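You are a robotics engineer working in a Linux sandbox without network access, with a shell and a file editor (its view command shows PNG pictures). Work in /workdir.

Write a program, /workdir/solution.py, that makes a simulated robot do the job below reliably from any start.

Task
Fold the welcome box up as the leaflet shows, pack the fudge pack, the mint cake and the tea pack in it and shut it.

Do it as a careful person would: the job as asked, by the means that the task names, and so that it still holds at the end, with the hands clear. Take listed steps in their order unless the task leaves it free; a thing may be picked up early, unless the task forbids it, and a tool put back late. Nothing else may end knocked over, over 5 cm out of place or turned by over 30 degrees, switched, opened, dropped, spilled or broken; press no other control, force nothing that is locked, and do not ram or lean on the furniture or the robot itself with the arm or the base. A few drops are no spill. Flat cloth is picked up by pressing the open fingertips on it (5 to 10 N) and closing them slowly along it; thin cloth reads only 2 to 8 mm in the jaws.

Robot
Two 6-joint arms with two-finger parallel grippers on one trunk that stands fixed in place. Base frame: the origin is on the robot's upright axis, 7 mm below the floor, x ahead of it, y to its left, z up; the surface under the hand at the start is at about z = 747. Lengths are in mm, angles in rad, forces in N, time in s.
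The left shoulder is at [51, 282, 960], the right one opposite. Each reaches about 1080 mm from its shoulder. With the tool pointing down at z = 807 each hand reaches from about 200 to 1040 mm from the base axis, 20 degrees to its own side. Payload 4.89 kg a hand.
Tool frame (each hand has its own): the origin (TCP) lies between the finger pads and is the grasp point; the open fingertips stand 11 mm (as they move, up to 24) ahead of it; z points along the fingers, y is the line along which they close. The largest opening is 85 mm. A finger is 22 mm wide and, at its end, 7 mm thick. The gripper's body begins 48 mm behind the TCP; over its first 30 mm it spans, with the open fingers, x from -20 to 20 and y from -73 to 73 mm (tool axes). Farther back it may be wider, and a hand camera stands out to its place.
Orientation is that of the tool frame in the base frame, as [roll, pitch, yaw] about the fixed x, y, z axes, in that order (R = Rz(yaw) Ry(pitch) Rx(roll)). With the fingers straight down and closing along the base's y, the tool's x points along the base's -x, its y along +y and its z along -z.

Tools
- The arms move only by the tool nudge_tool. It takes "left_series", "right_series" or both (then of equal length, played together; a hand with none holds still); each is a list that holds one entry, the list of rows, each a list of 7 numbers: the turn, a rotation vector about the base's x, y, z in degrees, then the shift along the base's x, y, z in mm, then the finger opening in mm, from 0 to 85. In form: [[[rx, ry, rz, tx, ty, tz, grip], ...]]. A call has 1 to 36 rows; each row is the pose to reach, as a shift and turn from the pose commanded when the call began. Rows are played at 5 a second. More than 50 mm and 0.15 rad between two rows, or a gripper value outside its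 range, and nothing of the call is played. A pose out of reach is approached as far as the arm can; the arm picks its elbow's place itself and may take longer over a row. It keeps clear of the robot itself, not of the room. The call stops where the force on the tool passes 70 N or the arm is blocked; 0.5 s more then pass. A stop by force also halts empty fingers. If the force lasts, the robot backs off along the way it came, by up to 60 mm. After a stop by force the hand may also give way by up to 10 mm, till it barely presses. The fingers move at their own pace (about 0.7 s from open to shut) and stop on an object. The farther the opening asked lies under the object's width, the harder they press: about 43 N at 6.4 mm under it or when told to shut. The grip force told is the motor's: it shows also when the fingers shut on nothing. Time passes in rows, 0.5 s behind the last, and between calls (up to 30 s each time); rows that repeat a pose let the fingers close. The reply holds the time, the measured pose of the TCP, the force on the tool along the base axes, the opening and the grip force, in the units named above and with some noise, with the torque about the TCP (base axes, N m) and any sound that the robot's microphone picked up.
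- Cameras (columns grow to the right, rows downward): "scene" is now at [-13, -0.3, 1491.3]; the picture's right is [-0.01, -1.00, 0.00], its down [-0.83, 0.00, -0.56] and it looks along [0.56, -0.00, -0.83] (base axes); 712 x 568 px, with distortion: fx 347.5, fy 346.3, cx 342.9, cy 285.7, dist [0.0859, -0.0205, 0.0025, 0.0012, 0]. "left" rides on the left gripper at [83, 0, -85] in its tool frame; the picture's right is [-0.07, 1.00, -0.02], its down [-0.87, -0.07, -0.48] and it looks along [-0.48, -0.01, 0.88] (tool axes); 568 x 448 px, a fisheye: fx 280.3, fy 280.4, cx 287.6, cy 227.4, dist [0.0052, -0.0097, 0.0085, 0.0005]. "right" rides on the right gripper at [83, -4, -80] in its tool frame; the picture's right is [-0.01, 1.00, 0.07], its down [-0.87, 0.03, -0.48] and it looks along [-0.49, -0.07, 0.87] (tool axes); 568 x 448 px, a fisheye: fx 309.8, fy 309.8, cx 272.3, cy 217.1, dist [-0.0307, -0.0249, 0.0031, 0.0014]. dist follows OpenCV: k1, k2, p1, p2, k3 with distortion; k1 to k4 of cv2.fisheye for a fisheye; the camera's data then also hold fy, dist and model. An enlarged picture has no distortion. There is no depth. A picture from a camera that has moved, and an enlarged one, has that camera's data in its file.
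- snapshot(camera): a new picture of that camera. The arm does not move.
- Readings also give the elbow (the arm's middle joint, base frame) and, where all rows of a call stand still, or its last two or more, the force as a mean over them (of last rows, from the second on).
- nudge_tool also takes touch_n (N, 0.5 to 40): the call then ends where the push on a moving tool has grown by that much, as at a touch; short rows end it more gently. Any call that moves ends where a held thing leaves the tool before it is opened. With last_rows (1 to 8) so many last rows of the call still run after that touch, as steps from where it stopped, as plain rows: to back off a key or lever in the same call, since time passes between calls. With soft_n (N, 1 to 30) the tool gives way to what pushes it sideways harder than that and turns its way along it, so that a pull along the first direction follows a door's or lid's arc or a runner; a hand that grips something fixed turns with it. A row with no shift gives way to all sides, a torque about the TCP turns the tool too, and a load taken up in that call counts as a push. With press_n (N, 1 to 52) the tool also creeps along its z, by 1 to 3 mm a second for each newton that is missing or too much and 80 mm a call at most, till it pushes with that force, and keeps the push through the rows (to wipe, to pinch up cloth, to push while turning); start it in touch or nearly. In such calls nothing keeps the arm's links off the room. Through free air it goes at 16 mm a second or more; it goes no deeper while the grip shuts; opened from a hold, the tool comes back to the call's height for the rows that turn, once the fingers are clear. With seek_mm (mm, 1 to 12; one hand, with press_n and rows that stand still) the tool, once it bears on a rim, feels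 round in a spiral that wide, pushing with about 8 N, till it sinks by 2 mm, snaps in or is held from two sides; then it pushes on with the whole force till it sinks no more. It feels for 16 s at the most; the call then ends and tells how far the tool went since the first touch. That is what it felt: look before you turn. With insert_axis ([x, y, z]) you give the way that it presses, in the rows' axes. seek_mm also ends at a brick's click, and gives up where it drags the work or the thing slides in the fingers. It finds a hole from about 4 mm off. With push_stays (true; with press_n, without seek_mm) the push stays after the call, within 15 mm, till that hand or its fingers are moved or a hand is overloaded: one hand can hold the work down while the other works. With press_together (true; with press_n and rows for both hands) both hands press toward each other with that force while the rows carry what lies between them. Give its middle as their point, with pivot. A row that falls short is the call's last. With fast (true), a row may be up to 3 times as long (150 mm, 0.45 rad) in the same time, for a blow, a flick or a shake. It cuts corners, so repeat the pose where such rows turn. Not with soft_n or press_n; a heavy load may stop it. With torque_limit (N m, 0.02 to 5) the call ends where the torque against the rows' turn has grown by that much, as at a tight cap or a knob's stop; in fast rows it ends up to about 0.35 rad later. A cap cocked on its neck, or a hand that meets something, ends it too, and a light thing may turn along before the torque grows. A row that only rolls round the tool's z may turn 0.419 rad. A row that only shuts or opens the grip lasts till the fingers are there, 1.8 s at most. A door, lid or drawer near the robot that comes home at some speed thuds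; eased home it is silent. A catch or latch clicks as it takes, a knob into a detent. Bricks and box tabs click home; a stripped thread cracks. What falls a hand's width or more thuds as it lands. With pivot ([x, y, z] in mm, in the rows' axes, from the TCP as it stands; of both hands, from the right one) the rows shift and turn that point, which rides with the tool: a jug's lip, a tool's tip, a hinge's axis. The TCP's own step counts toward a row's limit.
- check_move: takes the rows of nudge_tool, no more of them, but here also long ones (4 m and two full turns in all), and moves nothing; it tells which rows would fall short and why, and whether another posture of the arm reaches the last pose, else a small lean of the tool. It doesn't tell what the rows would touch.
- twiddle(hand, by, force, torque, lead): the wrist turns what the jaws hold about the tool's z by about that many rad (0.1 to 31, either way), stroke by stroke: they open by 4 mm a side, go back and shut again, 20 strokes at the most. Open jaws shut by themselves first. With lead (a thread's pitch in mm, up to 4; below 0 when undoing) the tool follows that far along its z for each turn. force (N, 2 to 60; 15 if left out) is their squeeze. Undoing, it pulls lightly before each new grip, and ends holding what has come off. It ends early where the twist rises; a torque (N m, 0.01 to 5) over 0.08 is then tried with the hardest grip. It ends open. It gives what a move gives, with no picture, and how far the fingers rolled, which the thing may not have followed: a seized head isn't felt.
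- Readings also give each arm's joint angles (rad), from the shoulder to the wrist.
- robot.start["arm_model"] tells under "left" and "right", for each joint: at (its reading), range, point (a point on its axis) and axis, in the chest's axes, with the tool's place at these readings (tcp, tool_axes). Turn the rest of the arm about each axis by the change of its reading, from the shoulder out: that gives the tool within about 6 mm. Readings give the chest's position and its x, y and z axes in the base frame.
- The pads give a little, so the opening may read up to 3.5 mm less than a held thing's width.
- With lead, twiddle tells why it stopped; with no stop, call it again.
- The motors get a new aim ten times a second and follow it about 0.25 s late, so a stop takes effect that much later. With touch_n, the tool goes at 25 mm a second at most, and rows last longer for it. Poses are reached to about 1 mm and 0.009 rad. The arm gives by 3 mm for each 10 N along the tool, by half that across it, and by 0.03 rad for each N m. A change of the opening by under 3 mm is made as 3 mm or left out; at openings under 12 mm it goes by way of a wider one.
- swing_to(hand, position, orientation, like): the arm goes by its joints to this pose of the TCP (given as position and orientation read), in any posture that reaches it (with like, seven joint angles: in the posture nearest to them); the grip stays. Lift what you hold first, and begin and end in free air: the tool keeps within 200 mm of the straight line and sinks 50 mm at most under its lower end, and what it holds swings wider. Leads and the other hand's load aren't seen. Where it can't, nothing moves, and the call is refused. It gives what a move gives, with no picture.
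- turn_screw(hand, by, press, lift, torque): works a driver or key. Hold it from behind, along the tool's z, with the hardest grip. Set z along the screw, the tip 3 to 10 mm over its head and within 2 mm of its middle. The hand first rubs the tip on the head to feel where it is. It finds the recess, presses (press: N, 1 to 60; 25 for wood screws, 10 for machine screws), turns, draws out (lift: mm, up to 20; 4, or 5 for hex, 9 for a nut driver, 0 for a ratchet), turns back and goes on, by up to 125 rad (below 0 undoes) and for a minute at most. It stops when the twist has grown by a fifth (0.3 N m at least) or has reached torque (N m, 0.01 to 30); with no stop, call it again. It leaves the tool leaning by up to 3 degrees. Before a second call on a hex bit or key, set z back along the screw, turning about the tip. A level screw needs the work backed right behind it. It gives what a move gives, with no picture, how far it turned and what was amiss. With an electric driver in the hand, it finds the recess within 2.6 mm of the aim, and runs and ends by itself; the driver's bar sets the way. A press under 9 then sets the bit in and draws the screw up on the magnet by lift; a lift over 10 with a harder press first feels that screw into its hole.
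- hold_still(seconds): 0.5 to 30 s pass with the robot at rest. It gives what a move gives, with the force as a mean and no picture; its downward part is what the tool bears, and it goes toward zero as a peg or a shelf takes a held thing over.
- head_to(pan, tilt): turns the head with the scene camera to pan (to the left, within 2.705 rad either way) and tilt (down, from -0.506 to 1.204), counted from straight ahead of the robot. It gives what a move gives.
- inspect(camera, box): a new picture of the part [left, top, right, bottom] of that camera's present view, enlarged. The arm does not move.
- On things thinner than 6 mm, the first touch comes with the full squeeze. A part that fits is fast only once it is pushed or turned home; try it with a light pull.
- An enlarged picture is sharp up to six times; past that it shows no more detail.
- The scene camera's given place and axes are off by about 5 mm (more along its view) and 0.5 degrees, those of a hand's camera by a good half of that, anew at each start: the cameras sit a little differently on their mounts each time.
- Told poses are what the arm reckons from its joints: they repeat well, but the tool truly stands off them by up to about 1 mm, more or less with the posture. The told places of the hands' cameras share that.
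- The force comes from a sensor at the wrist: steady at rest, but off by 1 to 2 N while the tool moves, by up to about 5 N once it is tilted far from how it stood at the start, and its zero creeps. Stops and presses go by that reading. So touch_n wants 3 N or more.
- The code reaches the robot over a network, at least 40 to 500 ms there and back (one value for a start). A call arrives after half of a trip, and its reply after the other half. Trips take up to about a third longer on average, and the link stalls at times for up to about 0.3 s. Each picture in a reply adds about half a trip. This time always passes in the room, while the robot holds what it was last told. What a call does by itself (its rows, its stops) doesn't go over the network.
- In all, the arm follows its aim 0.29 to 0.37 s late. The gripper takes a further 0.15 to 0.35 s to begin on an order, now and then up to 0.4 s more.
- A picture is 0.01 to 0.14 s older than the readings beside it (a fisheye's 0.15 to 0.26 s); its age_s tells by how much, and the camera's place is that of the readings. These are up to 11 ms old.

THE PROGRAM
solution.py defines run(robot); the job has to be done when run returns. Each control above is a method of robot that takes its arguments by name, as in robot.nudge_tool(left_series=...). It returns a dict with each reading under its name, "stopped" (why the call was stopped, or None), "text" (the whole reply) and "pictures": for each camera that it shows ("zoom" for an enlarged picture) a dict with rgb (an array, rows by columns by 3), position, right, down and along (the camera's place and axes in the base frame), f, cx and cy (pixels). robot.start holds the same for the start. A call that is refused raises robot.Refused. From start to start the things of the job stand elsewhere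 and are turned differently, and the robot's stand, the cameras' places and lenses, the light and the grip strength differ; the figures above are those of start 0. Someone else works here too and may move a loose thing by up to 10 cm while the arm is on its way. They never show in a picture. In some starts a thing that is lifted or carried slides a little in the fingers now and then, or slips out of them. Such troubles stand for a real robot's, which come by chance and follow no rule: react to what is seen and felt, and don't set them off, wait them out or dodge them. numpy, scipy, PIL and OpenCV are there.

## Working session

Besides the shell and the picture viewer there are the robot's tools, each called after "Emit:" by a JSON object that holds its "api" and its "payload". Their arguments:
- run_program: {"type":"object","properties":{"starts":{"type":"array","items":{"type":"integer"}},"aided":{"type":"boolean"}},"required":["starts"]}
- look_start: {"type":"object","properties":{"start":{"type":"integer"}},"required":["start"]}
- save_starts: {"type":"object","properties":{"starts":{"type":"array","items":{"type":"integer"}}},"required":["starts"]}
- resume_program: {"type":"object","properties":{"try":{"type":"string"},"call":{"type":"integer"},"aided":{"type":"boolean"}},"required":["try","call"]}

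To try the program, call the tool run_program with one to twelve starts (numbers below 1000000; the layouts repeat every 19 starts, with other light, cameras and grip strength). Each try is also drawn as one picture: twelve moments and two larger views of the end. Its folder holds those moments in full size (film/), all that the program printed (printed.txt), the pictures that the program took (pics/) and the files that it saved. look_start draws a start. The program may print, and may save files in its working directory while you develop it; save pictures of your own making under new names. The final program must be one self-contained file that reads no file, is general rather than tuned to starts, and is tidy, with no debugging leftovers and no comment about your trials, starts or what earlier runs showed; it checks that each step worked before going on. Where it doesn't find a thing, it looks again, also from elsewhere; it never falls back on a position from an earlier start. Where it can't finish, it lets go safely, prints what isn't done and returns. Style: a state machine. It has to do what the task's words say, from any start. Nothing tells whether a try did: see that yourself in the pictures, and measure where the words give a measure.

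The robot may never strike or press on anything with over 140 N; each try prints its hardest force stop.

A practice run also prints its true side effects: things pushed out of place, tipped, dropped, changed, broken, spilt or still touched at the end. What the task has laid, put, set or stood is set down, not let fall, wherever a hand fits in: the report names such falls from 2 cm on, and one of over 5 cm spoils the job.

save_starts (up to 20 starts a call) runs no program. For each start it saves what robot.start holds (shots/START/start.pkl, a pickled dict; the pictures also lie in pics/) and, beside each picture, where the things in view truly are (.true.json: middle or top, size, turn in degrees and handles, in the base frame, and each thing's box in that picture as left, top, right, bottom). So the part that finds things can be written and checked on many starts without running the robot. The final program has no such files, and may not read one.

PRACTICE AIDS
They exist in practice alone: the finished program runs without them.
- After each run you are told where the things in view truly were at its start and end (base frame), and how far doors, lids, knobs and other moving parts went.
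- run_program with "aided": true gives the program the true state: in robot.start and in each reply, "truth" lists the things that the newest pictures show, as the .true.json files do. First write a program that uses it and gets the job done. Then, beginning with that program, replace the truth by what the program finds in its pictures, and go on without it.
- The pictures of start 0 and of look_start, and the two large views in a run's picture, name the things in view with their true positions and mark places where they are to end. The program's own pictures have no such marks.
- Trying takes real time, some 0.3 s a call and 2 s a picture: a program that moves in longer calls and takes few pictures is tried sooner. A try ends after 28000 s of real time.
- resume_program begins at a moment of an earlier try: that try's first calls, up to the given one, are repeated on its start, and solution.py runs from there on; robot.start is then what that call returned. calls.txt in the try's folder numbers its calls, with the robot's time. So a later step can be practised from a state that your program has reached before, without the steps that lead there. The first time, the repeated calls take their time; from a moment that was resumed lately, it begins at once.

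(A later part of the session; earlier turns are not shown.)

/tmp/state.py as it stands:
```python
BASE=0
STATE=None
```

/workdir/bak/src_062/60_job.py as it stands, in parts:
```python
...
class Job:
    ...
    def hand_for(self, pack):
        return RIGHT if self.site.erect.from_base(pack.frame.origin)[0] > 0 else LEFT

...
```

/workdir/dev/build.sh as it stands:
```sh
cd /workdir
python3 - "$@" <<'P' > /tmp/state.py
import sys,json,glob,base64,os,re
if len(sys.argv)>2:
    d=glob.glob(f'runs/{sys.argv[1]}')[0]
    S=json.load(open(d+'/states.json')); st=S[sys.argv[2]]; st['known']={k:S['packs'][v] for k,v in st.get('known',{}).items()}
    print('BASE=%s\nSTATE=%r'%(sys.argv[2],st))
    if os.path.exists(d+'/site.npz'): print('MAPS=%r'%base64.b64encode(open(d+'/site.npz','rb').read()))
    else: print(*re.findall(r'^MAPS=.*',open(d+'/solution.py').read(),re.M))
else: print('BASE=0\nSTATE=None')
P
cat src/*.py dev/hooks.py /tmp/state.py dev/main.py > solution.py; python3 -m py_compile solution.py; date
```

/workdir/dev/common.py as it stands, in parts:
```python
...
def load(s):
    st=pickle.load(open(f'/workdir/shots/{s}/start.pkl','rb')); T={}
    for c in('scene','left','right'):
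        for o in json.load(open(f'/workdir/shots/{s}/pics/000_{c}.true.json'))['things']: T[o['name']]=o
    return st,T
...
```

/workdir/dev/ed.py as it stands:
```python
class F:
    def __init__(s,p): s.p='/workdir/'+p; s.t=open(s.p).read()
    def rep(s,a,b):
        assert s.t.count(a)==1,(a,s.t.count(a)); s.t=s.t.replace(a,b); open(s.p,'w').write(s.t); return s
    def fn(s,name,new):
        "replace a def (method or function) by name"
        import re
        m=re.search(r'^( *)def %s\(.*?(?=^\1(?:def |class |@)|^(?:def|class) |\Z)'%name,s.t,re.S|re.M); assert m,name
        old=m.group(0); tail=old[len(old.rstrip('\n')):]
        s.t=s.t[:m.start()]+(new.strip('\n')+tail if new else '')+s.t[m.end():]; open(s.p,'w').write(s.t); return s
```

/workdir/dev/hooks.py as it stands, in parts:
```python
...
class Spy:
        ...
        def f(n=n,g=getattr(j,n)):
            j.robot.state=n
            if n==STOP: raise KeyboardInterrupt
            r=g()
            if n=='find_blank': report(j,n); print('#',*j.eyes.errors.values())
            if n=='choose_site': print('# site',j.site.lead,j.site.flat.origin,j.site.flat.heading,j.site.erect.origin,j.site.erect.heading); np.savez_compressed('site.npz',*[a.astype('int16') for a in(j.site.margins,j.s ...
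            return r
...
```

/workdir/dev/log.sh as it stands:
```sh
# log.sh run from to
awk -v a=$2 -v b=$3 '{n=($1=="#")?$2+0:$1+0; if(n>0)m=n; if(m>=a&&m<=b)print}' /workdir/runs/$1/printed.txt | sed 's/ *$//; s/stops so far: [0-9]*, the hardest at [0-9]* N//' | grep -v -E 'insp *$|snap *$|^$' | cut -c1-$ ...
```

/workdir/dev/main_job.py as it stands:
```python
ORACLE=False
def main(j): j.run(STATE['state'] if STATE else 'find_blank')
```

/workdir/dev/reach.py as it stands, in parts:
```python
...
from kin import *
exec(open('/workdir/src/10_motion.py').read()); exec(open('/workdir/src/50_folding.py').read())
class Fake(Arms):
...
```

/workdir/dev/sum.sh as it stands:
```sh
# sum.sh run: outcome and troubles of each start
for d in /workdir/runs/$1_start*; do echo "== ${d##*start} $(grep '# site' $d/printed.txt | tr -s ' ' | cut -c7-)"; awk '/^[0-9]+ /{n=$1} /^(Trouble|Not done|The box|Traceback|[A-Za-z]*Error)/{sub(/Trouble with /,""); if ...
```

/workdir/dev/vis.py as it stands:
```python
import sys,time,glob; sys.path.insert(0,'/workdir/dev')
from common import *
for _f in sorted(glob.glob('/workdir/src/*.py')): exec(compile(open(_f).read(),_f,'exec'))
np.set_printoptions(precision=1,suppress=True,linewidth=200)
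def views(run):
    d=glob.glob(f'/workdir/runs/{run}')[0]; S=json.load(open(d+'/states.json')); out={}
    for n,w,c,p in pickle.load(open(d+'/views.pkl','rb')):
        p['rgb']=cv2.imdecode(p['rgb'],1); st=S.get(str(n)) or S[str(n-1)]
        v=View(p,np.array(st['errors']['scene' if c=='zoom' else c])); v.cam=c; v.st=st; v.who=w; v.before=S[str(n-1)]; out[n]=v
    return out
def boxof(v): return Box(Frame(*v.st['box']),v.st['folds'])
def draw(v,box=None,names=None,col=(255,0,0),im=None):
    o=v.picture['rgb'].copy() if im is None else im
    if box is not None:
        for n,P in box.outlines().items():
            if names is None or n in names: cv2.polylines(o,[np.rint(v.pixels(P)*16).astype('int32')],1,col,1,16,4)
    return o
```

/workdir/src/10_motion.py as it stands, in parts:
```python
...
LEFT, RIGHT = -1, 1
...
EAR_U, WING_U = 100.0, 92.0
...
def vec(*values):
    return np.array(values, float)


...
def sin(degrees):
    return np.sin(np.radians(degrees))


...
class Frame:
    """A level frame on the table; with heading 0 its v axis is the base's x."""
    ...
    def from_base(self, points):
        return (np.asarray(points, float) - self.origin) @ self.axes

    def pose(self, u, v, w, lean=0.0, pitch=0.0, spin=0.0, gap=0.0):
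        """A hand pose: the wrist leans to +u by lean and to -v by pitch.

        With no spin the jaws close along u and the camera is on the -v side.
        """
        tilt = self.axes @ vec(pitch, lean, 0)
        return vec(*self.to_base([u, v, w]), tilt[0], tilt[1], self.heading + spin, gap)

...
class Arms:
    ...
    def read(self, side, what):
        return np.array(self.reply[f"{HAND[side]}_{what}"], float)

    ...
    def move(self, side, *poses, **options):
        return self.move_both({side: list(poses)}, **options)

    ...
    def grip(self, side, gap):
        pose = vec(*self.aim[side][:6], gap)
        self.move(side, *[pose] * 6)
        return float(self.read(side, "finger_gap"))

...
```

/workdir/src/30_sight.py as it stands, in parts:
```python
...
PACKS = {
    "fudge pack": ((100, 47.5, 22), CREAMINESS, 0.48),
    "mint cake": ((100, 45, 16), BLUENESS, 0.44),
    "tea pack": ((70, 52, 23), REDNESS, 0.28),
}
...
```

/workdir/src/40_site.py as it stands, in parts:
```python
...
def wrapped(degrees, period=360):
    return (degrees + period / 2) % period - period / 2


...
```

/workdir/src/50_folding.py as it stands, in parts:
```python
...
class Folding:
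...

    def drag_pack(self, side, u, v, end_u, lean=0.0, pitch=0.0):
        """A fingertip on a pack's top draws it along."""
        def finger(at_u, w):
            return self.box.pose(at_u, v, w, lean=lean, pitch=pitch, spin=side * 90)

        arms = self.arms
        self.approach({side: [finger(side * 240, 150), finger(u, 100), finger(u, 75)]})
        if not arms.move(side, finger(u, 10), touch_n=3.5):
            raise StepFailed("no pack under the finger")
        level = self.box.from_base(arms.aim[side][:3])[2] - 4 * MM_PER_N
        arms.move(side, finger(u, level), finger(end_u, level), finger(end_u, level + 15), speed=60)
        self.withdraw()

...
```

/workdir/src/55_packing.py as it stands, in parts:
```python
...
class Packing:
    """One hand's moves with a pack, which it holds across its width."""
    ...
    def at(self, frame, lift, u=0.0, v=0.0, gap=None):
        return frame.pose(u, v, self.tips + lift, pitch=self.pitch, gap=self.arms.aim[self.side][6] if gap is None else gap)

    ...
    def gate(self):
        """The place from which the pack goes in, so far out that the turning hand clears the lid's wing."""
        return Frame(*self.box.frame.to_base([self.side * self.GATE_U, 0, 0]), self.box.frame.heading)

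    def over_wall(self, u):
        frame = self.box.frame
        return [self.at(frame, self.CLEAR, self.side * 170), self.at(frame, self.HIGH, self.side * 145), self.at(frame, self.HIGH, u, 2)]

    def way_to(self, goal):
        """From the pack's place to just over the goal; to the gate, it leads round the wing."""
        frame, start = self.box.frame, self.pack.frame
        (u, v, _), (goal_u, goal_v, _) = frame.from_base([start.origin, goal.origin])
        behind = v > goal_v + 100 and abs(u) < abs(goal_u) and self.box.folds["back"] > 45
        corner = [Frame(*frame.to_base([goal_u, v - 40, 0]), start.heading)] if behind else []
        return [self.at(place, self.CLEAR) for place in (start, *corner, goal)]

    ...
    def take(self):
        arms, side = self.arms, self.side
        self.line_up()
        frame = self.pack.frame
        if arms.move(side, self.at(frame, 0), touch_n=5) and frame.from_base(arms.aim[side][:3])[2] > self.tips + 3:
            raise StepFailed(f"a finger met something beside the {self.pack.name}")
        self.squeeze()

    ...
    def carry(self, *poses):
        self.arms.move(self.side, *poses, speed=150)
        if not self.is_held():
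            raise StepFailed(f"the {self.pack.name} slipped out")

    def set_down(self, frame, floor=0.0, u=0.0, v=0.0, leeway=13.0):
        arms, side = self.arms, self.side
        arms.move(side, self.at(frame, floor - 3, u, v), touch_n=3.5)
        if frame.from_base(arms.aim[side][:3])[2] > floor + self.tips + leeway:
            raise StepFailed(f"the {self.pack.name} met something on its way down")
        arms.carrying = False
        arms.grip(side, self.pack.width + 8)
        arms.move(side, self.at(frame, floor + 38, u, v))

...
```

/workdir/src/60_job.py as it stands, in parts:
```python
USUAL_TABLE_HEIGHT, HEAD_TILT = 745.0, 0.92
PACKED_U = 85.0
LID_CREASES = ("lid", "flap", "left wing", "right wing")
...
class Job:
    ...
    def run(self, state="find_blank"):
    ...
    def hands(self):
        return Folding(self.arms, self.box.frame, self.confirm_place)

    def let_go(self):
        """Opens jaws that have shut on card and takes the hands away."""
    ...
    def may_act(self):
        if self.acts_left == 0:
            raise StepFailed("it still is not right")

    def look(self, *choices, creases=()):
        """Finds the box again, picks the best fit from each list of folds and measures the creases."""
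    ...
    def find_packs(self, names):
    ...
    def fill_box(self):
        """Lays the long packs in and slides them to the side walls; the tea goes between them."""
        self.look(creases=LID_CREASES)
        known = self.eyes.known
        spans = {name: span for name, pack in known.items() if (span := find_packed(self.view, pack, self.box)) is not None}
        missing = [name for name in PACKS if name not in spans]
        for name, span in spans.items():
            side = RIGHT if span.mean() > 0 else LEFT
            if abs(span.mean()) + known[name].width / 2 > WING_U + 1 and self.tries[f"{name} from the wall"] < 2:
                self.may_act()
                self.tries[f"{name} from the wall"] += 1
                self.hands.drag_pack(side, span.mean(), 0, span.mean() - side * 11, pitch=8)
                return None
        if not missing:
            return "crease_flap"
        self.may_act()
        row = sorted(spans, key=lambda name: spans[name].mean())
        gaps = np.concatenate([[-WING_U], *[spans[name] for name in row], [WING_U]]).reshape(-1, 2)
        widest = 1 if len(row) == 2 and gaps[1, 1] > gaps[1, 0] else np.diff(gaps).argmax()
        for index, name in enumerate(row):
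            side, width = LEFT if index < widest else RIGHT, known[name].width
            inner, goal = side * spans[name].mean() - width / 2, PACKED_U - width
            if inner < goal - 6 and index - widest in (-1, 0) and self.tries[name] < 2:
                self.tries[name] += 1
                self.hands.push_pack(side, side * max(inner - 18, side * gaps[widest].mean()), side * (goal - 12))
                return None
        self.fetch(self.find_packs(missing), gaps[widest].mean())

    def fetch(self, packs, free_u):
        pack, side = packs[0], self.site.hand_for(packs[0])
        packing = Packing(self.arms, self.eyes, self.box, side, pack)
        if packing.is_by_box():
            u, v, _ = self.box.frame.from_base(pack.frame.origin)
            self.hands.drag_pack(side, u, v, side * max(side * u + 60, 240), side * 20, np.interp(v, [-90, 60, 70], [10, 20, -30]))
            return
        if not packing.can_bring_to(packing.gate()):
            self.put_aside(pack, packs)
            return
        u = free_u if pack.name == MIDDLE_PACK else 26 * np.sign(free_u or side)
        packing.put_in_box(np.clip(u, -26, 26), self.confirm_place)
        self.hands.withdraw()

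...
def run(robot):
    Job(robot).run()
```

```bash
cd /workdir && python3 - <<'E'
exec(open('dev/ed.py').read())
F('src/55_packing.py').rep("arms.grip(side, self.pack.width + 8)\n        arms.move(side, self.at(frame, floor + 38","arms.grip(side, self.pack.width + 5.5)\n        arms.move(side, self.at(frame, floor + 38")
F('src/60_job.py').rep('''        gaps = np.concatenate([[-WING_U], *[spans[name] for name in row], [WING_U]]).reshape(-1, 2)
''','''        taken = [spans[name] + vec(-1, 1) * FINGER_TAPER * (known[name].height - 16) for name in row]
        gaps = np.concatenate([[-WING_U], *taken, [WING_U]]).reshape(-1, 2)
''').rep("PACKED_U = 85.0","PACKED_U, FINGER_TAPER = 85.0, 0.7")
E
cat > dev/main.py <<'E'
ORACLE=False
def main(j):
    def drop(name,u,h):
        j.look(creases=LID_CREASES); pack=j.find_packs([name])[0]; s=j.site.hand_for(pack); P=Packing(j.arms,j.eyes,j.box,s,pack)
        P.take(); P.carry(*P.way_to(P.gate())); P.carry(*(P.over_wall(s*u) if h>50 else [P.at(j.box.frame,h,s*u)])); j.arms.carrying=False; j.arms.grip(s,pack.width+12); j.let_go()
    drop('fudge pack',165,35); drop('tea pack',135,84)
    j.run('fill_box')
E
sh dev/build.sh 071_start27 233
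```

```text
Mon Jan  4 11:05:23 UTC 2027
```

Emit:
{"api": "resume_program", "payload": {"try": "071_start27", "call": 233, "aided": true}}

```text
start 27: the program ran to its end; ended at 998 s after 329 calls; force stops 0; side effects: ww tea was dropped, not set down; tea pack was let fall 8 cm into its place; picture: runs/072_start27/film.png
truly, at the start (base frame, mm): welcome box middle [564.0, -35.0, 747.0], turned -58.0 degrees; fudge pack middle [603.0, -300.0, 756.0], turned -82.0 degrees; welcome box inside top [568.0, -33.0, 748.0], turned -58.0 degrees; mint cake middle [853.0, -109.0, 753.0], turned -80.0 degrees; tea pack middle [516.0, 328.0, 757.0], turned 30.0 degrees; welcome box left lid wing middle [664.0, 165.0, 747.0], turned to 0.0 degrees (shut 90.0, open 0.0); welcome box left back ear middle [575.0, 124.0, 747.0], turned to 0.0 degrees (shut 90.0, open 0.0); welcome box left wall top middle [473.0, 109.0, 747.0], turned to 0.0 degrees (shut 90.0, open 0.0); welcome box left inner wall middle [455.0, 138.0, 747.0], turned to 0.0 degrees (shut 90.0, open 0.0); welcome box left outer wall middle [492.0, 79.0, 747.0], turned to 0.0 degrees (shut 90.0, open 0.0); welcome box lid middle [724.0, 66.0, 747.0], turned to -0.0 degrees (shut 90.0, open 0.0); welcome box back wall middle [645.0, 16.0, 747.0], turned to -0.0 degrees (shut 90.0, open 0.0); welcome box right inner wall middle [673.0, -207.0, 747.0], turned to 0.0 degrees (shut 90.0, open 0.0); welcome box tuck flap middle [801.0, 115.0, 747.0], turned to -0.0 degrees (shut 90.0, open 0.0); welcome box right front ear middle [553.0, -194.0, 747.0], turned to -0.0 degrees (shut 90.0, open 0.0); welcome box right wall top middle [655.0, -178.0, 747.0], turned to 0.0 degrees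 (shut 90.0, open 0.0)
truly, at the end (base frame, mm): welcome box middle [573.0, 3.0, 747.0], turned -89.0 degrees; fudge pack middle [575.0, -162.0, 756.0], turned 1.0 degrees; welcome box inside top [577.0, 3.0, 748.0], turned -89.0 degrees; mint cake middle [870.0, -267.0, 753.0], turned -78.0 degrees; tea pack middle [573.0, 138.0, 757.0], turned 1.0 degrees; welcome box left lid wing middle [639.0, 120.0, 874.0], turned to 0.0 degrees (shut 90.0, open 0.0); welcome box right lid wing middle [641.0, -111.0, 874.0], turned to 1.4 degrees (shut 90.0, open 0.0); welcome box left wall top middle [571.0, 103.0, 810.0], turned to 85.3 degrees (shut 90.0, open 0.0); welcome box right wall top middle [574.0, -97.0, 810.0], turned to 86.6 degrees (shut 90.0, open 0.0); welcome box left outer wall middle [571.0, 107.0, 779.0], turned to 89.6 degrees (shut 90.0, open 0.0); welcome box right outer wall middle [574.0, -100.0, 779.0], turned to 89.6 degrees (shut 90.0, open 0.0); welcome box left inner wall middle [572.0, 100.0, 779.0], turned to 94.1 degrees (shut 90.0, open 0.0); welcome box right inner wall middle [574.0, -93.0, 779.0], turned to 92.8 degrees (shut 90.0, open 0.0)
truly, parts that move: welcome box left lid wing turns from 90 (shut) to 0 (open) degrees: 0 at the start, 0 to 0 on the way, 0 at the end; welcome box left back ear turns from 90 (shut) to 0 (open) degrees: 0 at the start, -27.5 to 159.4 on the way, 89.6 at the end; welcome box left wall top turns from 90 (shut) to 0 (open) degrees: 0 at the start, 0 to 98.9 on the way, 85.3 at the end; welcome box left inner wall turns from 90 (shut) to 0 (open) degrees: 0 at the start, 0 to 104.5 on the way, 94.1 at the end; welcome box left outer wall turns from 90 (shut) to 0 (open) degrees: 0 at the start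, 0 to 90.4 on the way, 89.6 at the end; welcome box lid turns from 90 (shut) to 0 (open) degrees: -0 at the start, -22.7 to 33.2 on the way, -1.7 at the end; welcome box back wall turns from 90 (shut) to 0 (open) degrees: -0 at the start, -0 to 147.4 on the way, 89.3 at the end; welcome box right inner wall turns from 90 (shut) to 0 (open) degrees: 0 at the start, 0 to 103.3 on the way, 92.8 at the end
```

```bash
cd /workdir && sh dev/log.sh 072_start27 262 290 170 | grep -v -E 'withdraw|bear_down' | head -30; tail -5 runs/072_start27/printed.txt | cut -c1-200
```

```text
262 582s carry l(-136,2,97.1) F(0,0,-1) g53.6/10 t@572,139,841,1,t0
263 584s _run_module_as_main l(-136,2,96.4) F(1,-0,-0) t@573,138,757,1,t0
# 267 fill_box 0.8s err(0.6,-0.0,0.5) 0.5 a0.76 lid-3/-2 flap2/-1 Louter0/90 Linner0/94
269 594s scan head
271 597s scan head
273 599s scan head
275 602s scan head
278 605s peek l(-191,169,289.9) F(0,0,-1)
282 611s peek r(190,170,288.8) F(-1,0,1)
Trouble with packing the fudge pack, the mint cake and the tea pack: cannot see the tea pack
# 288 fill_box 0.9s err(0.2,0.0,0.5) 0.2 a0.77 lid-4/-2 flap4/-1 Louter0/90 Linner0/94
290 624s scan head
# 561 fill_box 0.9s err(0.0,0.2,0.5) 0.1 a0.77 lid-4/-2 flap3/-1 Louter0/90 Linner0/94
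Trouble with packing the fudge pack, the mint cake and the tea pack: it still is not right
562 998s withdraw l(-400,-147,300.0) F(-0,1,-1) r(400,-159,299.1) F(-1,-0,0) 
Not done: packing the fudge pack, the mint cake and the tea pack; folding the tuck flap; shutting the lid
                                                                                                                                                                                                        
```

```bash
cd /workdir && sh dev/build.sh 071_start27 234; grep -o "'left outer': [0-9.]*" /tmp/state.py
```

```text
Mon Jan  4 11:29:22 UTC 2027
'left outer': 90.0
```

Emit:
{"api": "resume_program", "payload": {"try": "071_start27", "call": 234, "aided": true}}

```text
start 27: the program ran to its end; ended at 871 s after 164 calls; force stops 0; side effects: none; picture: runs/073_start27/film.png
truly, at the start (base frame, mm): welcome box middle [564.0, -35.0, 747.0], turned -58.0 degrees; fudge pack middle [603.0, -300.0, 756.0], turned -82.0 degrees; welcome box inside top [568.0, -33.0, 748.0], turned -58.0 degrees; mint cake middle [853.0, -109.0, 753.0], turned -80.0 degrees; tea pack middle [516.0, 328.0, 757.0], turned 30.0 degrees; welcome box left lid wing middle [664.0, 165.0, 747.0], turned to 0.0 degrees (shut 90.0, open 0.0); welcome box left back ear middle [575.0, 124.0, 747.0], turned to 0.0 degrees (shut 90.0, open 0.0); welcome box left wall top middle [473.0, 109.0, 747.0], turned to 0.0 degrees (shut 90.0, open 0.0); welcome box left inner wall middle [455.0, 138.0, 747.0], turned to 0.0 degrees (shut 90.0, open 0.0); welcome box left outer wall middle [492.0, 79.0, 747.0], turned to 0.0 degrees (shut 90.0, open 0.0); welcome box lid middle [724.0, 66.0, 747.0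], turned to -0.0 degrees (shut 90.0, open 0.0); welcome box back wall middle [645.0, 16.0, 747.0], turned to -0.0 degrees (shut 90.0, open 0.0); welcome box right inner wall middle [673.0, -207.0, 747.0], turned to 0.0 degrees (shut 90.0, open 0.0); welcome box tuck flap middle [801.0, 115.0, 747.0], turned to -0.0 degrees (shut 90.0, open 0.0); welcome box right front ear middle [553.0, -194.0, 747.0], turned to -0.0 degrees (shut 90.0, open 0.0); welcome box right wall top middle [655.0, -178.0, 747.0], turned to 0.0 degrees (shut 90.0, open 0.0)
truly, at the end (base frame, mm): welcome box middle [573.0, 2.0, 747.0], turned -90.0 degrees; fudge pack middle [573.0, -62.0, 759.0], turned 0.0 degrees; welcome box inside top [577.0, 2.0, 748.0], turned -90.0 degrees; mint cake middle [578.0, 66.0, 756.0], turned -4.0 degrees; tea pack middle [574.0, 5.0, 760.0], turned 1.0 degrees; welcome box left wall top middle [572.0, 103.0, 810.0], turned to 85.4 degrees (shut 90.0, open 0.0); welcome box right wall top middle [574.0, -98.0, 810.0], turned to 86.6 degrees (shut 90.0, open 0.0); welcome box left front ear middle [537.0, 102.0, 778.0], turned to 89.6 degrees (shut 90.0, open 0.0); welcome box right front ear middle [538.0, -98.0, 778.0], turned to 89.6 degrees (shut 90.0, open 0.0); welcome box left outer wall middle [572.0, 106.0, 779.0], turned to 89.6 degrees (shut 90.0, open 0.0); welcome box left lid wing middle [572.0, 95.0, 785.0], turned to 89.0 degrees (shut 90.0, open 0.0); welcome box right outer wall middle [574.0, -101.0, 779.0], turned to 89.6 degrees (shut 90.0, open 0.0); welcome box left inner wall middle [572.0, 99.0, 779.0], turned to 94.0 degrees (shut 90.0, open 0.0); welcome box right lid wing middle [573.0, -90.0, 785.0], turned to 89.0 degrees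 (shut 90.0, open 0.0); welcome box right inner wall middle [574.0, -94.0, 779.0], turned to 92.7 degrees (shut 90.0, open 0.0)
truly, parts that move: welcome box left lid wing turns from 90 (shut) to 0 (open) degrees: 0 at the start, -2.8 to 95.8 on the way, 89 at the end; welcome box left back ear turns from 90 (shut) to 0 (open) degrees: 0 at the start, 0 to 89.6 on the way, 89.6 at the end; welcome box left wall top turns from 90 (shut) to 0 (open) degrees: 0 at the start, 0 to 85.4 on the way, 85.4 at the end; welcome box left inner wall turns from 90 (shut) to 0 (open) degrees: 0 at the start, 0 to 94.1 on the way, 94 at the end; welcome box left outer wall turns from 90 (shut) to 0 (open) degrees: 0 at the start, 0 to 90.4 on the way, 89.6 at the end; welcome box lid turns from 90 (shut) to 0 (open) degrees: -0 at the start, -1.7 to 90 on the way, 90 at the end; welcome box back wall turns from 90 (shut) to 0 (open) degrees: -0 at the start, -0 to 91.2 on the way, 91.2 at the end; welcome box right inner wall turns from 90 (shut) to 0 (open) degrees: 0 at the start, 0 to 92.8 on the way, 92.7 at the end
```

```bash
cd /workdir && sh dev/sum.sh 073; sh dev/log.sh 073_start27 262 400 150 | grep -E 'drag|approach|Trouble|line_up|take' | head -50
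```

```text
== 27 
  267 packing the fudge pack, the mint cake and the tea pack: no pack under the finger
  398 The box is folded, packed and shut.
264 593s approach r(161,-0,99.3) F(0,-1,-1)
265 595s approach r(162,-0,74.1) F(-0,-1,-0)
267 598s drag_pack r(162,-1,9.0) F(-0,-1,0) f@542,-234,756,-3,t0
Trouble with packing the fudge pack, the mint cake and the tea pack: no pack under the finger
273 609s line_up r(239,21,93.8) F(-0,0,0)
275 611s line_up r(235,-31,33.8) F(-0,-1,0)
277 613s take r(235,-31,5.4) F(-1,-1,0)
290 639s approach l(-104,-10,99.5) F(0,1,-2) r(-15,3,99.8) F(-0,-1,1)
291 641s approach l(-104,-10,82.0) F(0,1,-2) r(-16,3,60.0) F(-1,-1,0)
303 662s line_up r(323,306,94.7) F(-1,0,1)
305 664s line_up r(272,296,28.9) F(0,0,1)
307 666s take r(272,296,6.9) F(0,0,1)
320 694s approach l(15,1,99.7) F(0,-1,-1) r(104,-10,99.6) F(0,-0,0)
321 697s approach l(14,2,59.8) F(-0,-0,-0) r(104,-10,81.3) F(-0,0,1)
331 716s approach l(-138,1,100.0) F(1,1,-1)
332 718s approach l(-138,2,75.5) F(1,0,-2)
334 721s drag_pack l(-139,1,27.3) F(1,1,-1)
335 724s drag_pack l(-240,1,40.3) F(1,0,-2) t@570,228,757,-16,t0
341 732s line_up l(-209,51,94.5) F(-0,0,-0)
343 734s line_up l(-224,-0,41.8) F(1,-0,-0)
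345 736s take l(-224,0,12.1) F(0,0,-1)
358 762s approach l(-104,-11,98.8) F(-0,1,-2)
359 764s approach l(-104,-10,81.3) F(-0,1,-2)
372 796s approach l(-145,66,181.5) F(0,1,-1) r(145,63,181.7) F(-0,0,0)
373 798s approach l(-137,66,147.3) F(0,0,-1) r(136,62,147.3) F(-0,0,1)
```

```bash
cd /workdir; grep -n "crease_flap 0" runs/073_start27/printed.txt | cut -c1-50; cat > dev/main.py <<'E'
ORACLE=False
def main(j):
    j.hands.drag_pack(RIGHT,64,0,77,pitch=8); j.hands.drag_pack(LEFT,-64,0,-77,pitch=8)
    j.run('fill_box')
E
sh dev/build.sh 073_start27 357
```

```text
153:# 357 crease_flap 0.3s err(0.7,0.5,0.5) 0.5 a0
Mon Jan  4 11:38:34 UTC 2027
```

Emit:
{"api": "resume_program", "payload": {"try": "073_start27", "call": 357, "aided": true}}

```text
start 27: the program ran to its end; ended at 1011 s after 109 calls; force stops 0; side effects: none; picture: runs/074_start27/film.png
truly, at the start (base frame, mm): welcome box middle [564.0, -35.0, 747.0], turned -58.0 degrees; fudge pack middle [603.0, -300.0, 756.0], turned -82.0 degrees; welcome box inside top [568.0, -33.0, 748.0], turned -58.0 degrees; mint cake middle [853.0, -109.0, 753.0], turned -80.0 degrees; tea pack middle [516.0, 328.0, 757.0], turned 30.0 degrees; welcome box left lid wing middle [664.0, 165.0, 747.0], turned to 0.0 degrees (shut 90.0, open 0.0); welcome box left back ear middle [575.0, 124.0, 747.0], turned to 0.0 degrees (shut 90.0, open 0.0); welcome box left wall top middle [473.0, 109.0, 747.0], turned to 0.0 degrees (shut 90.0, open 0.0); welcome box left inner wall middle [455.0, 138.0, 747.0], turned to 0.0 degrees (shut 90.0, open 0.0); welcome box left outer wall middle [492.0, 79.0, 747.0], turned to 0.0 degrees (shut 90.0, open 0.0); welcome box lid middle [724.0, 66.0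, 747.0], turned to -0.0 degrees (shut 90.0, open 0.0); welcome box back wall middle [645.0, 16.0, 747.0], turned to -0.0 degrees (shut 90.0, open 0.0); welcome box right inner wall middle [673.0, -207.0, 747.0], turned to 0.0 degrees (shut 90.0, open 0.0); welcome box tuck flap middle [801.0, 115.0, 747.0], turned to -0.0 degrees (shut 90.0, open 0.0); welcome box right front ear middle [553.0, -194.0, 747.0], turned to -0.0 degrees (shut 90.0, open 0.0); welcome box right wall top middle [655.0, -178.0, 747.0], turned to 0.0 degrees (shut 90.0, open 0.0)
truly, at the end (base frame, mm): welcome box middle [575.0, 2.0, 747.0], turned -89.0 degrees; fudge pack middle [575.0, -58.0, 759.0], turned -1.0 degrees; welcome box inside top [579.0, 2.0, 748.0], turned -89.0 degrees; mint cake middle [577.0, 73.0, 756.0], turned 1.0 degrees; tea pack middle [575.0, 11.0, 760.0], turned 0.0 degrees; welcome box left wall top middle [575.0, 102.0, 810.0], turned to 85.7 degrees (shut 90.0, open 0.0); welcome box right wall top middle [576.0, -98.0, 810.0], turned to 86.6 degrees (shut 90.0, open 0.0); welcome box left front ear middle [539.0, 102.0, 778.0], turned to 89.6 degrees (shut 90.0, open 0.0); welcome box right front ear middle [541.0, -98.0, 778.0], turned to 89.6 degrees (shut 90.0, open 0.0); welcome box left lid wing middle [572.0, 94.0, 795.0], turned to 88.8 degrees (shut 90.0, open 0.0); welcome box right lid wing middle [574.0, -91.0, 795.0], turned to 88.8 degrees (shut 90.0, open 0.0); welcome box left outer wall middle [574.0, 106.0, 779.0], turned to 89.6 degrees (shut 90.0, open 0.0); welcome box right outer wall middle [576.0, -102.0, 779.0], turned to 89.6 degrees (shut 90.0, open 0.0); welcome box left inner wall middle [575.0, 98.0, 779.0], turned to 93.7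 degrees (shut 90.0, open 0.0); welcome box right inner wall middle [576.0, -94.0, 779.0], turned to 92.7 degrees (shut 90.0, open 0.0)
truly, parts that move: welcome box left lid wing turns from 90 (shut) to 0 (open) degrees: 0 at the start, -2.2 to 95.8 on the way, 88.8 at the end; welcome box left back ear turns from 90 (shut) to 0 (open) degrees: 0 at the start, 0 to 0 on the way, 0 at the end; welcome box left wall top turns from 90 (shut) to 0 (open) degrees: 0 at the start, 0 to 85.7 on the way, 85.7 at the end; welcome box left inner wall turns from 90 (shut) to 0 (open) degrees: 0 at the start, 0 to 94.1 on the way, 93.7 at the end; welcome box left outer wall turns from 90 (shut) to 0 (open) degrees: 0 at the start, 0 to 90.4 on the way, 89.6 at the end; welcome box lid turns from 90 (shut) to 0 (open) degrees: -0 at the start, -1.8 to 82.5 on the way, 82.4 at the end; welcome box back wall turns from 90 (shut) to 0 (open) degrees: -0 at the start, -0 to 91.2 on the way, 90.9 at the end; welcome box right inner wall turns from 90 (shut) to 0 (open) degrees: 0 at the start, 0 to 92.8 on the way, 92.7 at the end
```

```bash
cd /workdir && sh dev/sum.sh 074; sh dev/log.sh 074_start27 357 392 150 | grep -v withdraw | head -50
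```

```text
== 27 
  465 shutting the lid: it still is not right
  466 Not done: shutting the lid
359 759s approach r(64,0,106.3) F(-1,-1,0)
360 761s approach r(64,0,81.7) F(-0,-0,1)
362 765s drag_pack r(64,1,24.3) F(-1,-0,2)
363 766s drag_pack l(-398,-149,299.8) F(-1,-0,-0)
364 768s drag_pack r(77,0,37.3) F(-1,-1,0)
366 774s approach l(-64,-0,100.5) F(0,-0,-0)
367 776s approach l(-64,-0,75.2) F(0,0,-1)
369 779s drag_pack l(-64,-0,19.2) F(0,0,1)
370 781s drag_pack l(-77,0,32.7) F(0,0,-1)
# 372 fill_box 0.3s err(1.0,0.0,0.5) 0.4 a0.99 Linner92/94
#    m [-95.6 -46.4] [-71.    1.8  11. ]
#    f [32.9 81.1] [58.9 -1.6 14. ]
373 789s approach l(-71,0,99.8) F(0,0,-1)
374 791s approach l(-71,1,74.6) F(0,0,-0)
376 794s drag_pack l(-71,0,19.3) F(0,-0,1)
377 796s drag_pack l(-60,0,32.9) F(0,0,-1)
# 379 fill_box 0.3s err(0.1,0.4,0.5) 0.5 a0.99 Linner92/94
#    m [-95.6 -46.4] [-70.9   2.1  11. ]
#    f [32.9 81.1] [59.1 -1.1 14. ]
380 804s approach l(-70,-0,99.7) F(-0,0,-0)
381 806s approach l(-71,0,74.6) F(1,0,-0)
383 810s drag_pack l(-71,0,19.5) F(1,0,0)
384 812s drag_pack l(-60,0,32.8) F(1,0,-0)
# 386 fill_box 0.3s err(0.6,0.4,0.5) 0.3 a0.98 flap1/-1 Linner92/94
#    m [-95.6 -46.4] [-70.4   2.2  11. ]
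#    f [32.9 81.1] [58.6 -1.3 14. ]
390 820s line_up l(-280,56,94.7) F(-1,-0,-1)
#    seen t 69x54 off 1.8 [ 1. -1. 12.]
392 822s line_up l(-288,3,41.7) F(0,1,0)
```

```bash
cd /workdir; cp dev/main_job.py dev/main.py; python3 - <<'E'
exec(open('dev/ed.py').read())
F('src/60_job.py').rep('''        for name, span in spans.items():
            side = RIGHT if span.mean() > 0 else LEFT
            if abs(span.mean()) + known[name].width / 2 > WING_U + 1 and self.tries[f"{name} from the wall"] < 2:
                self.may_act()
                self.tries[f"{name} from the wall"] += 1
                self.hands.drag_pack(side, span.mean(), 0, span.mean() - side * 11, pitch=8)
                return None
''','').rep('''            self.hands.drag_pack(side, u, v, side * max(side * u + 60, 240), side * 20, np.interp(v, [-90, 60, 70], [10, 20, -30]))
''','''            self.hands.drag_pack(side, u, v)
''')
F('src/50_folding.py').rep('''    def drag_pack(self, side, u, v, end_u, lean=0.0, pitch=0.0):
        """A fingertip on a pack's top draws it along."""
        def finger(at_u, w):
            return self.box.pose(at_u, v, w, lean=lean, pitch=pitch, spin=side * 90)

        arms = self.arms
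''','''    def drag_pack(self, side, u, v):
        """A fingertip on its top draws a pack away from the box, to where the jaws can take it."""
        def finger(at_u, w):
            return self.box.pose(at_u, v, w, lean=side * 20, pitch=np.interp(v, [-90, 60, 70], [10, 20, -30]), spin=side * 90)

        arms, end_u = self.arms, side * max(side * u + 60, 240)
''')
import sys; sys.path.insert(0,'dev')
from common import *
for s in range(19):
    print(s,*[[round(sorted(T[k]['size'])[1],1) if k in T else 0 for k in('fudge pack','mint cake','tea pack')] for T in(load(s)[1],load(s+19)[1])])
E
cat > dev/outer.py <<'E'
exec(open('/workdir/dev/vis.py').read())
for d in sorted(glob.glob('/workdir/runs/'+sys.argv[1])):
    try: S=json.load(open(d+'/states.json'))
    except: continue
    L=[v for k,v in S.items() if k!='packs' and v['state']=='crease_flap']
    if not L: continue
    T=L[0]['T']; b=T['welcome box']; f=Frame(*b['centre'],b['yaw']+90); o=[]
    for k in PACKS:
        c=f.from_base(T[k]['centre']); _,w,l=sorted(T[k]['size']); h=wrapped(T[k]['yaw']-f.heading,180); o.append('%s w%.0f u%.1f v%.0f h%.0f out%.1f'%(k[0],w,c[0],c[1],h,abs(c[0])+w/2+l/2*abs(sin(h))))
    print(d.split('/')[-1],*o,sep=' | ')
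E
python3 dev/outer.py '0[67][1389]_*' | tail -22
```

```text
0 [45.0, 45.0, 52.0] [45.0, 45.0, 52.0]
1 [47.0, 49.0, 56.0] [47.0, 49.0, 56.0]
2 [49.0, 48.0, 52.0] [49.0, 48.0, 52.0]
3 [48.0, 43.0, 55.0] [48.0, 43.0, 55.0]
4 [49.0, 42.0, 55.0] [49.0, 42.0, 55.0]
5 [45.0, 43.0, 54.0] [45.0, 43.0, 54.0]
6 [47.0, 46.0, 51.0] [47.0, 46.0, 51.0]
7 [45.0, 42.0, 53.0] [45.0, 42.0, 53.0]
8 [45.0, 46.0, 55.0] [45.0, 46.0, 55.0]
9 [45.0, 42.0, 55.0] [45.0, 42.0, 55.0]
10 [46.0, 47.0, 53.0] [46.0, 47.0, 53.0]
11 [45.0, 47.0, 53.0] [45.0, 47.0, 53.0]
12 [46.0, 44.0, 49.0] [46.0, 44.0, 49.0]
13 [45.0, 49.0, 51.0] [45.0, 49.0, 51.0]
14 [49.0, 42.0, 53.0] [49.0, 42.0, 53.0]
15 [50.0, 44.0, 56.0] [50.0, 44.0, 56.0]
16 [48.0, 49.0, 48.0] [48.0, 49.0, 48.0]
17 [50.0, 44.0, 48.0] [50.0, 44.0, 48.0]
18 [48.0, 44.0, 49.0] [48.0, 44.0, 49.0]
061_start2 | f w49 u-62.1 v0 h1 out87.5 | m w48 u61.3 v5 h4 out89.1 | t w52 u-1.1 v-2 h0 out27.1
061_start3 | f w48 u-65.1 v-1 h0 out89.1 | m w43 u64.3 v5 h5 out89.9 | t w55 u3.0 v-0 h0 out30.5
061_start5 | f w45 u-69.6 v1 h0 out92.1 | m w43 u60.3 v1 h4 out85.1 | t w54 u-3.0 v-0 h1 out30.6
063_start1 | f w47 u-68.0 v-1 h1 out92.4 | m w49 u61.0 v1 h4 out89.3 | t w56 u-3.0 v0 h0 out31.0
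063_start10 | f w46 u67.1 v0 h0 out90.1 | m w47 u-61.8 v5 h-4 out89.0 | t w53 u2.0 v1 h0 out28.5
063_start12 | f w46 u-68.0 v-1 h1 out91.8 | m w44 u61.0 v4 h5 out87.3 | t w49 u-3.0 v-1 h0 out27.5
063_start17 | f w50 u-67.0 v0 h0 out92.0 | m w44 u61.0 v4 h5 out87.3 | t w48 u-1.0 v-1 h1 out25.6
063_start3 | f w48 u64.0 v-0 h0 out88.0 | m w43 u-64.0 v2 h-4 out88.8 | t w55 u-2.0 v-2 h0 out29.5
063_start6 | f w47 u-65.1 v3 h1 out89.4 | m w46 u62.8 v1 h3 out88.5 | t w51 u-0.3 v1 h0 out25.8
063_start8 | f w45 u68.0 v1 h-1 out91.3 | m w46 u-62.0 v6 h-5 out89.4 | t w55 u0.0 v1 h0 out27.5
068_start11 | f w45 u66.0 v-1 h-1 out89.3 | m w47 u-60.0 v4 h-4 out87.1 | t w53 u5.0 v1 h0 out31.5
068_start13 | f w45 u67.3 v1 h0 out89.8 | m w49 u-65.4 v0 h-4 out93.6 | t w51 u1.1 v-1 h2 out27.8
068_start15 | f w50 u-62.1 v1 h0 out87.1 | m w44 u63.1 v0 h4 out88.5 | t w56 u1.0 v0 h0 out29.0
068_start7 | f w45 u67.2 v-1 h-2 out91.3 | m w42 u-64.1 v1 h-4 out88.4 | t w53 u-0.1 v1 h0 out26.6
068_start9 | f w45 u-66.5 v1 h0 out89.0 | m w42 u62.9 v5 h5 out88.0 | t w55 u0.9 v1 h0 out28.4
069_start14 | f w49 u65.1 v0 h0 out89.6 | m w42 u-64.5 v4 h-5 out89.5 | t w53 u-3.8 v-1 h1 out30.9
069_start16 | f w48 u63.0 v-0 h0 out87.0 | m w49 u-56.0 v0 h-3 out83.3 | t w48 u3.0 v-1 h1 out27.6
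069_start18 | f w48 u-62.0 v12 h-3 out88.6 | m w44 u63.3 v5 h5 out89.6 | t w49 u3.2 v2 h0 out27.7
069_start4 | f w49 u-64.0 v0 h0 out88.5 | m w42 u64.0 v3 h5 out89.1 | t w55 u-1.0 v-3 h0 out28.5
071_start25 | f w47 u-67.7 v0 h0 out91.2 | m w46 u61.7 v-1 h1 out85.6 | t w51 u-1.0 v-0 h-1 out27.1
071_start27 | f w45 u68.0 v1 h0 out90.5 | m w46 u-62.0 v3 h-5 out89.4 | t w55 u1.0 v2 h0 out28.5
073_start27 | f w45 u64.0 v-1 h-1 out87.3 | m w46 u-63.9 v5 h-4 out90.5 | t w55 u-3.0 v0 h0 out30.5
```

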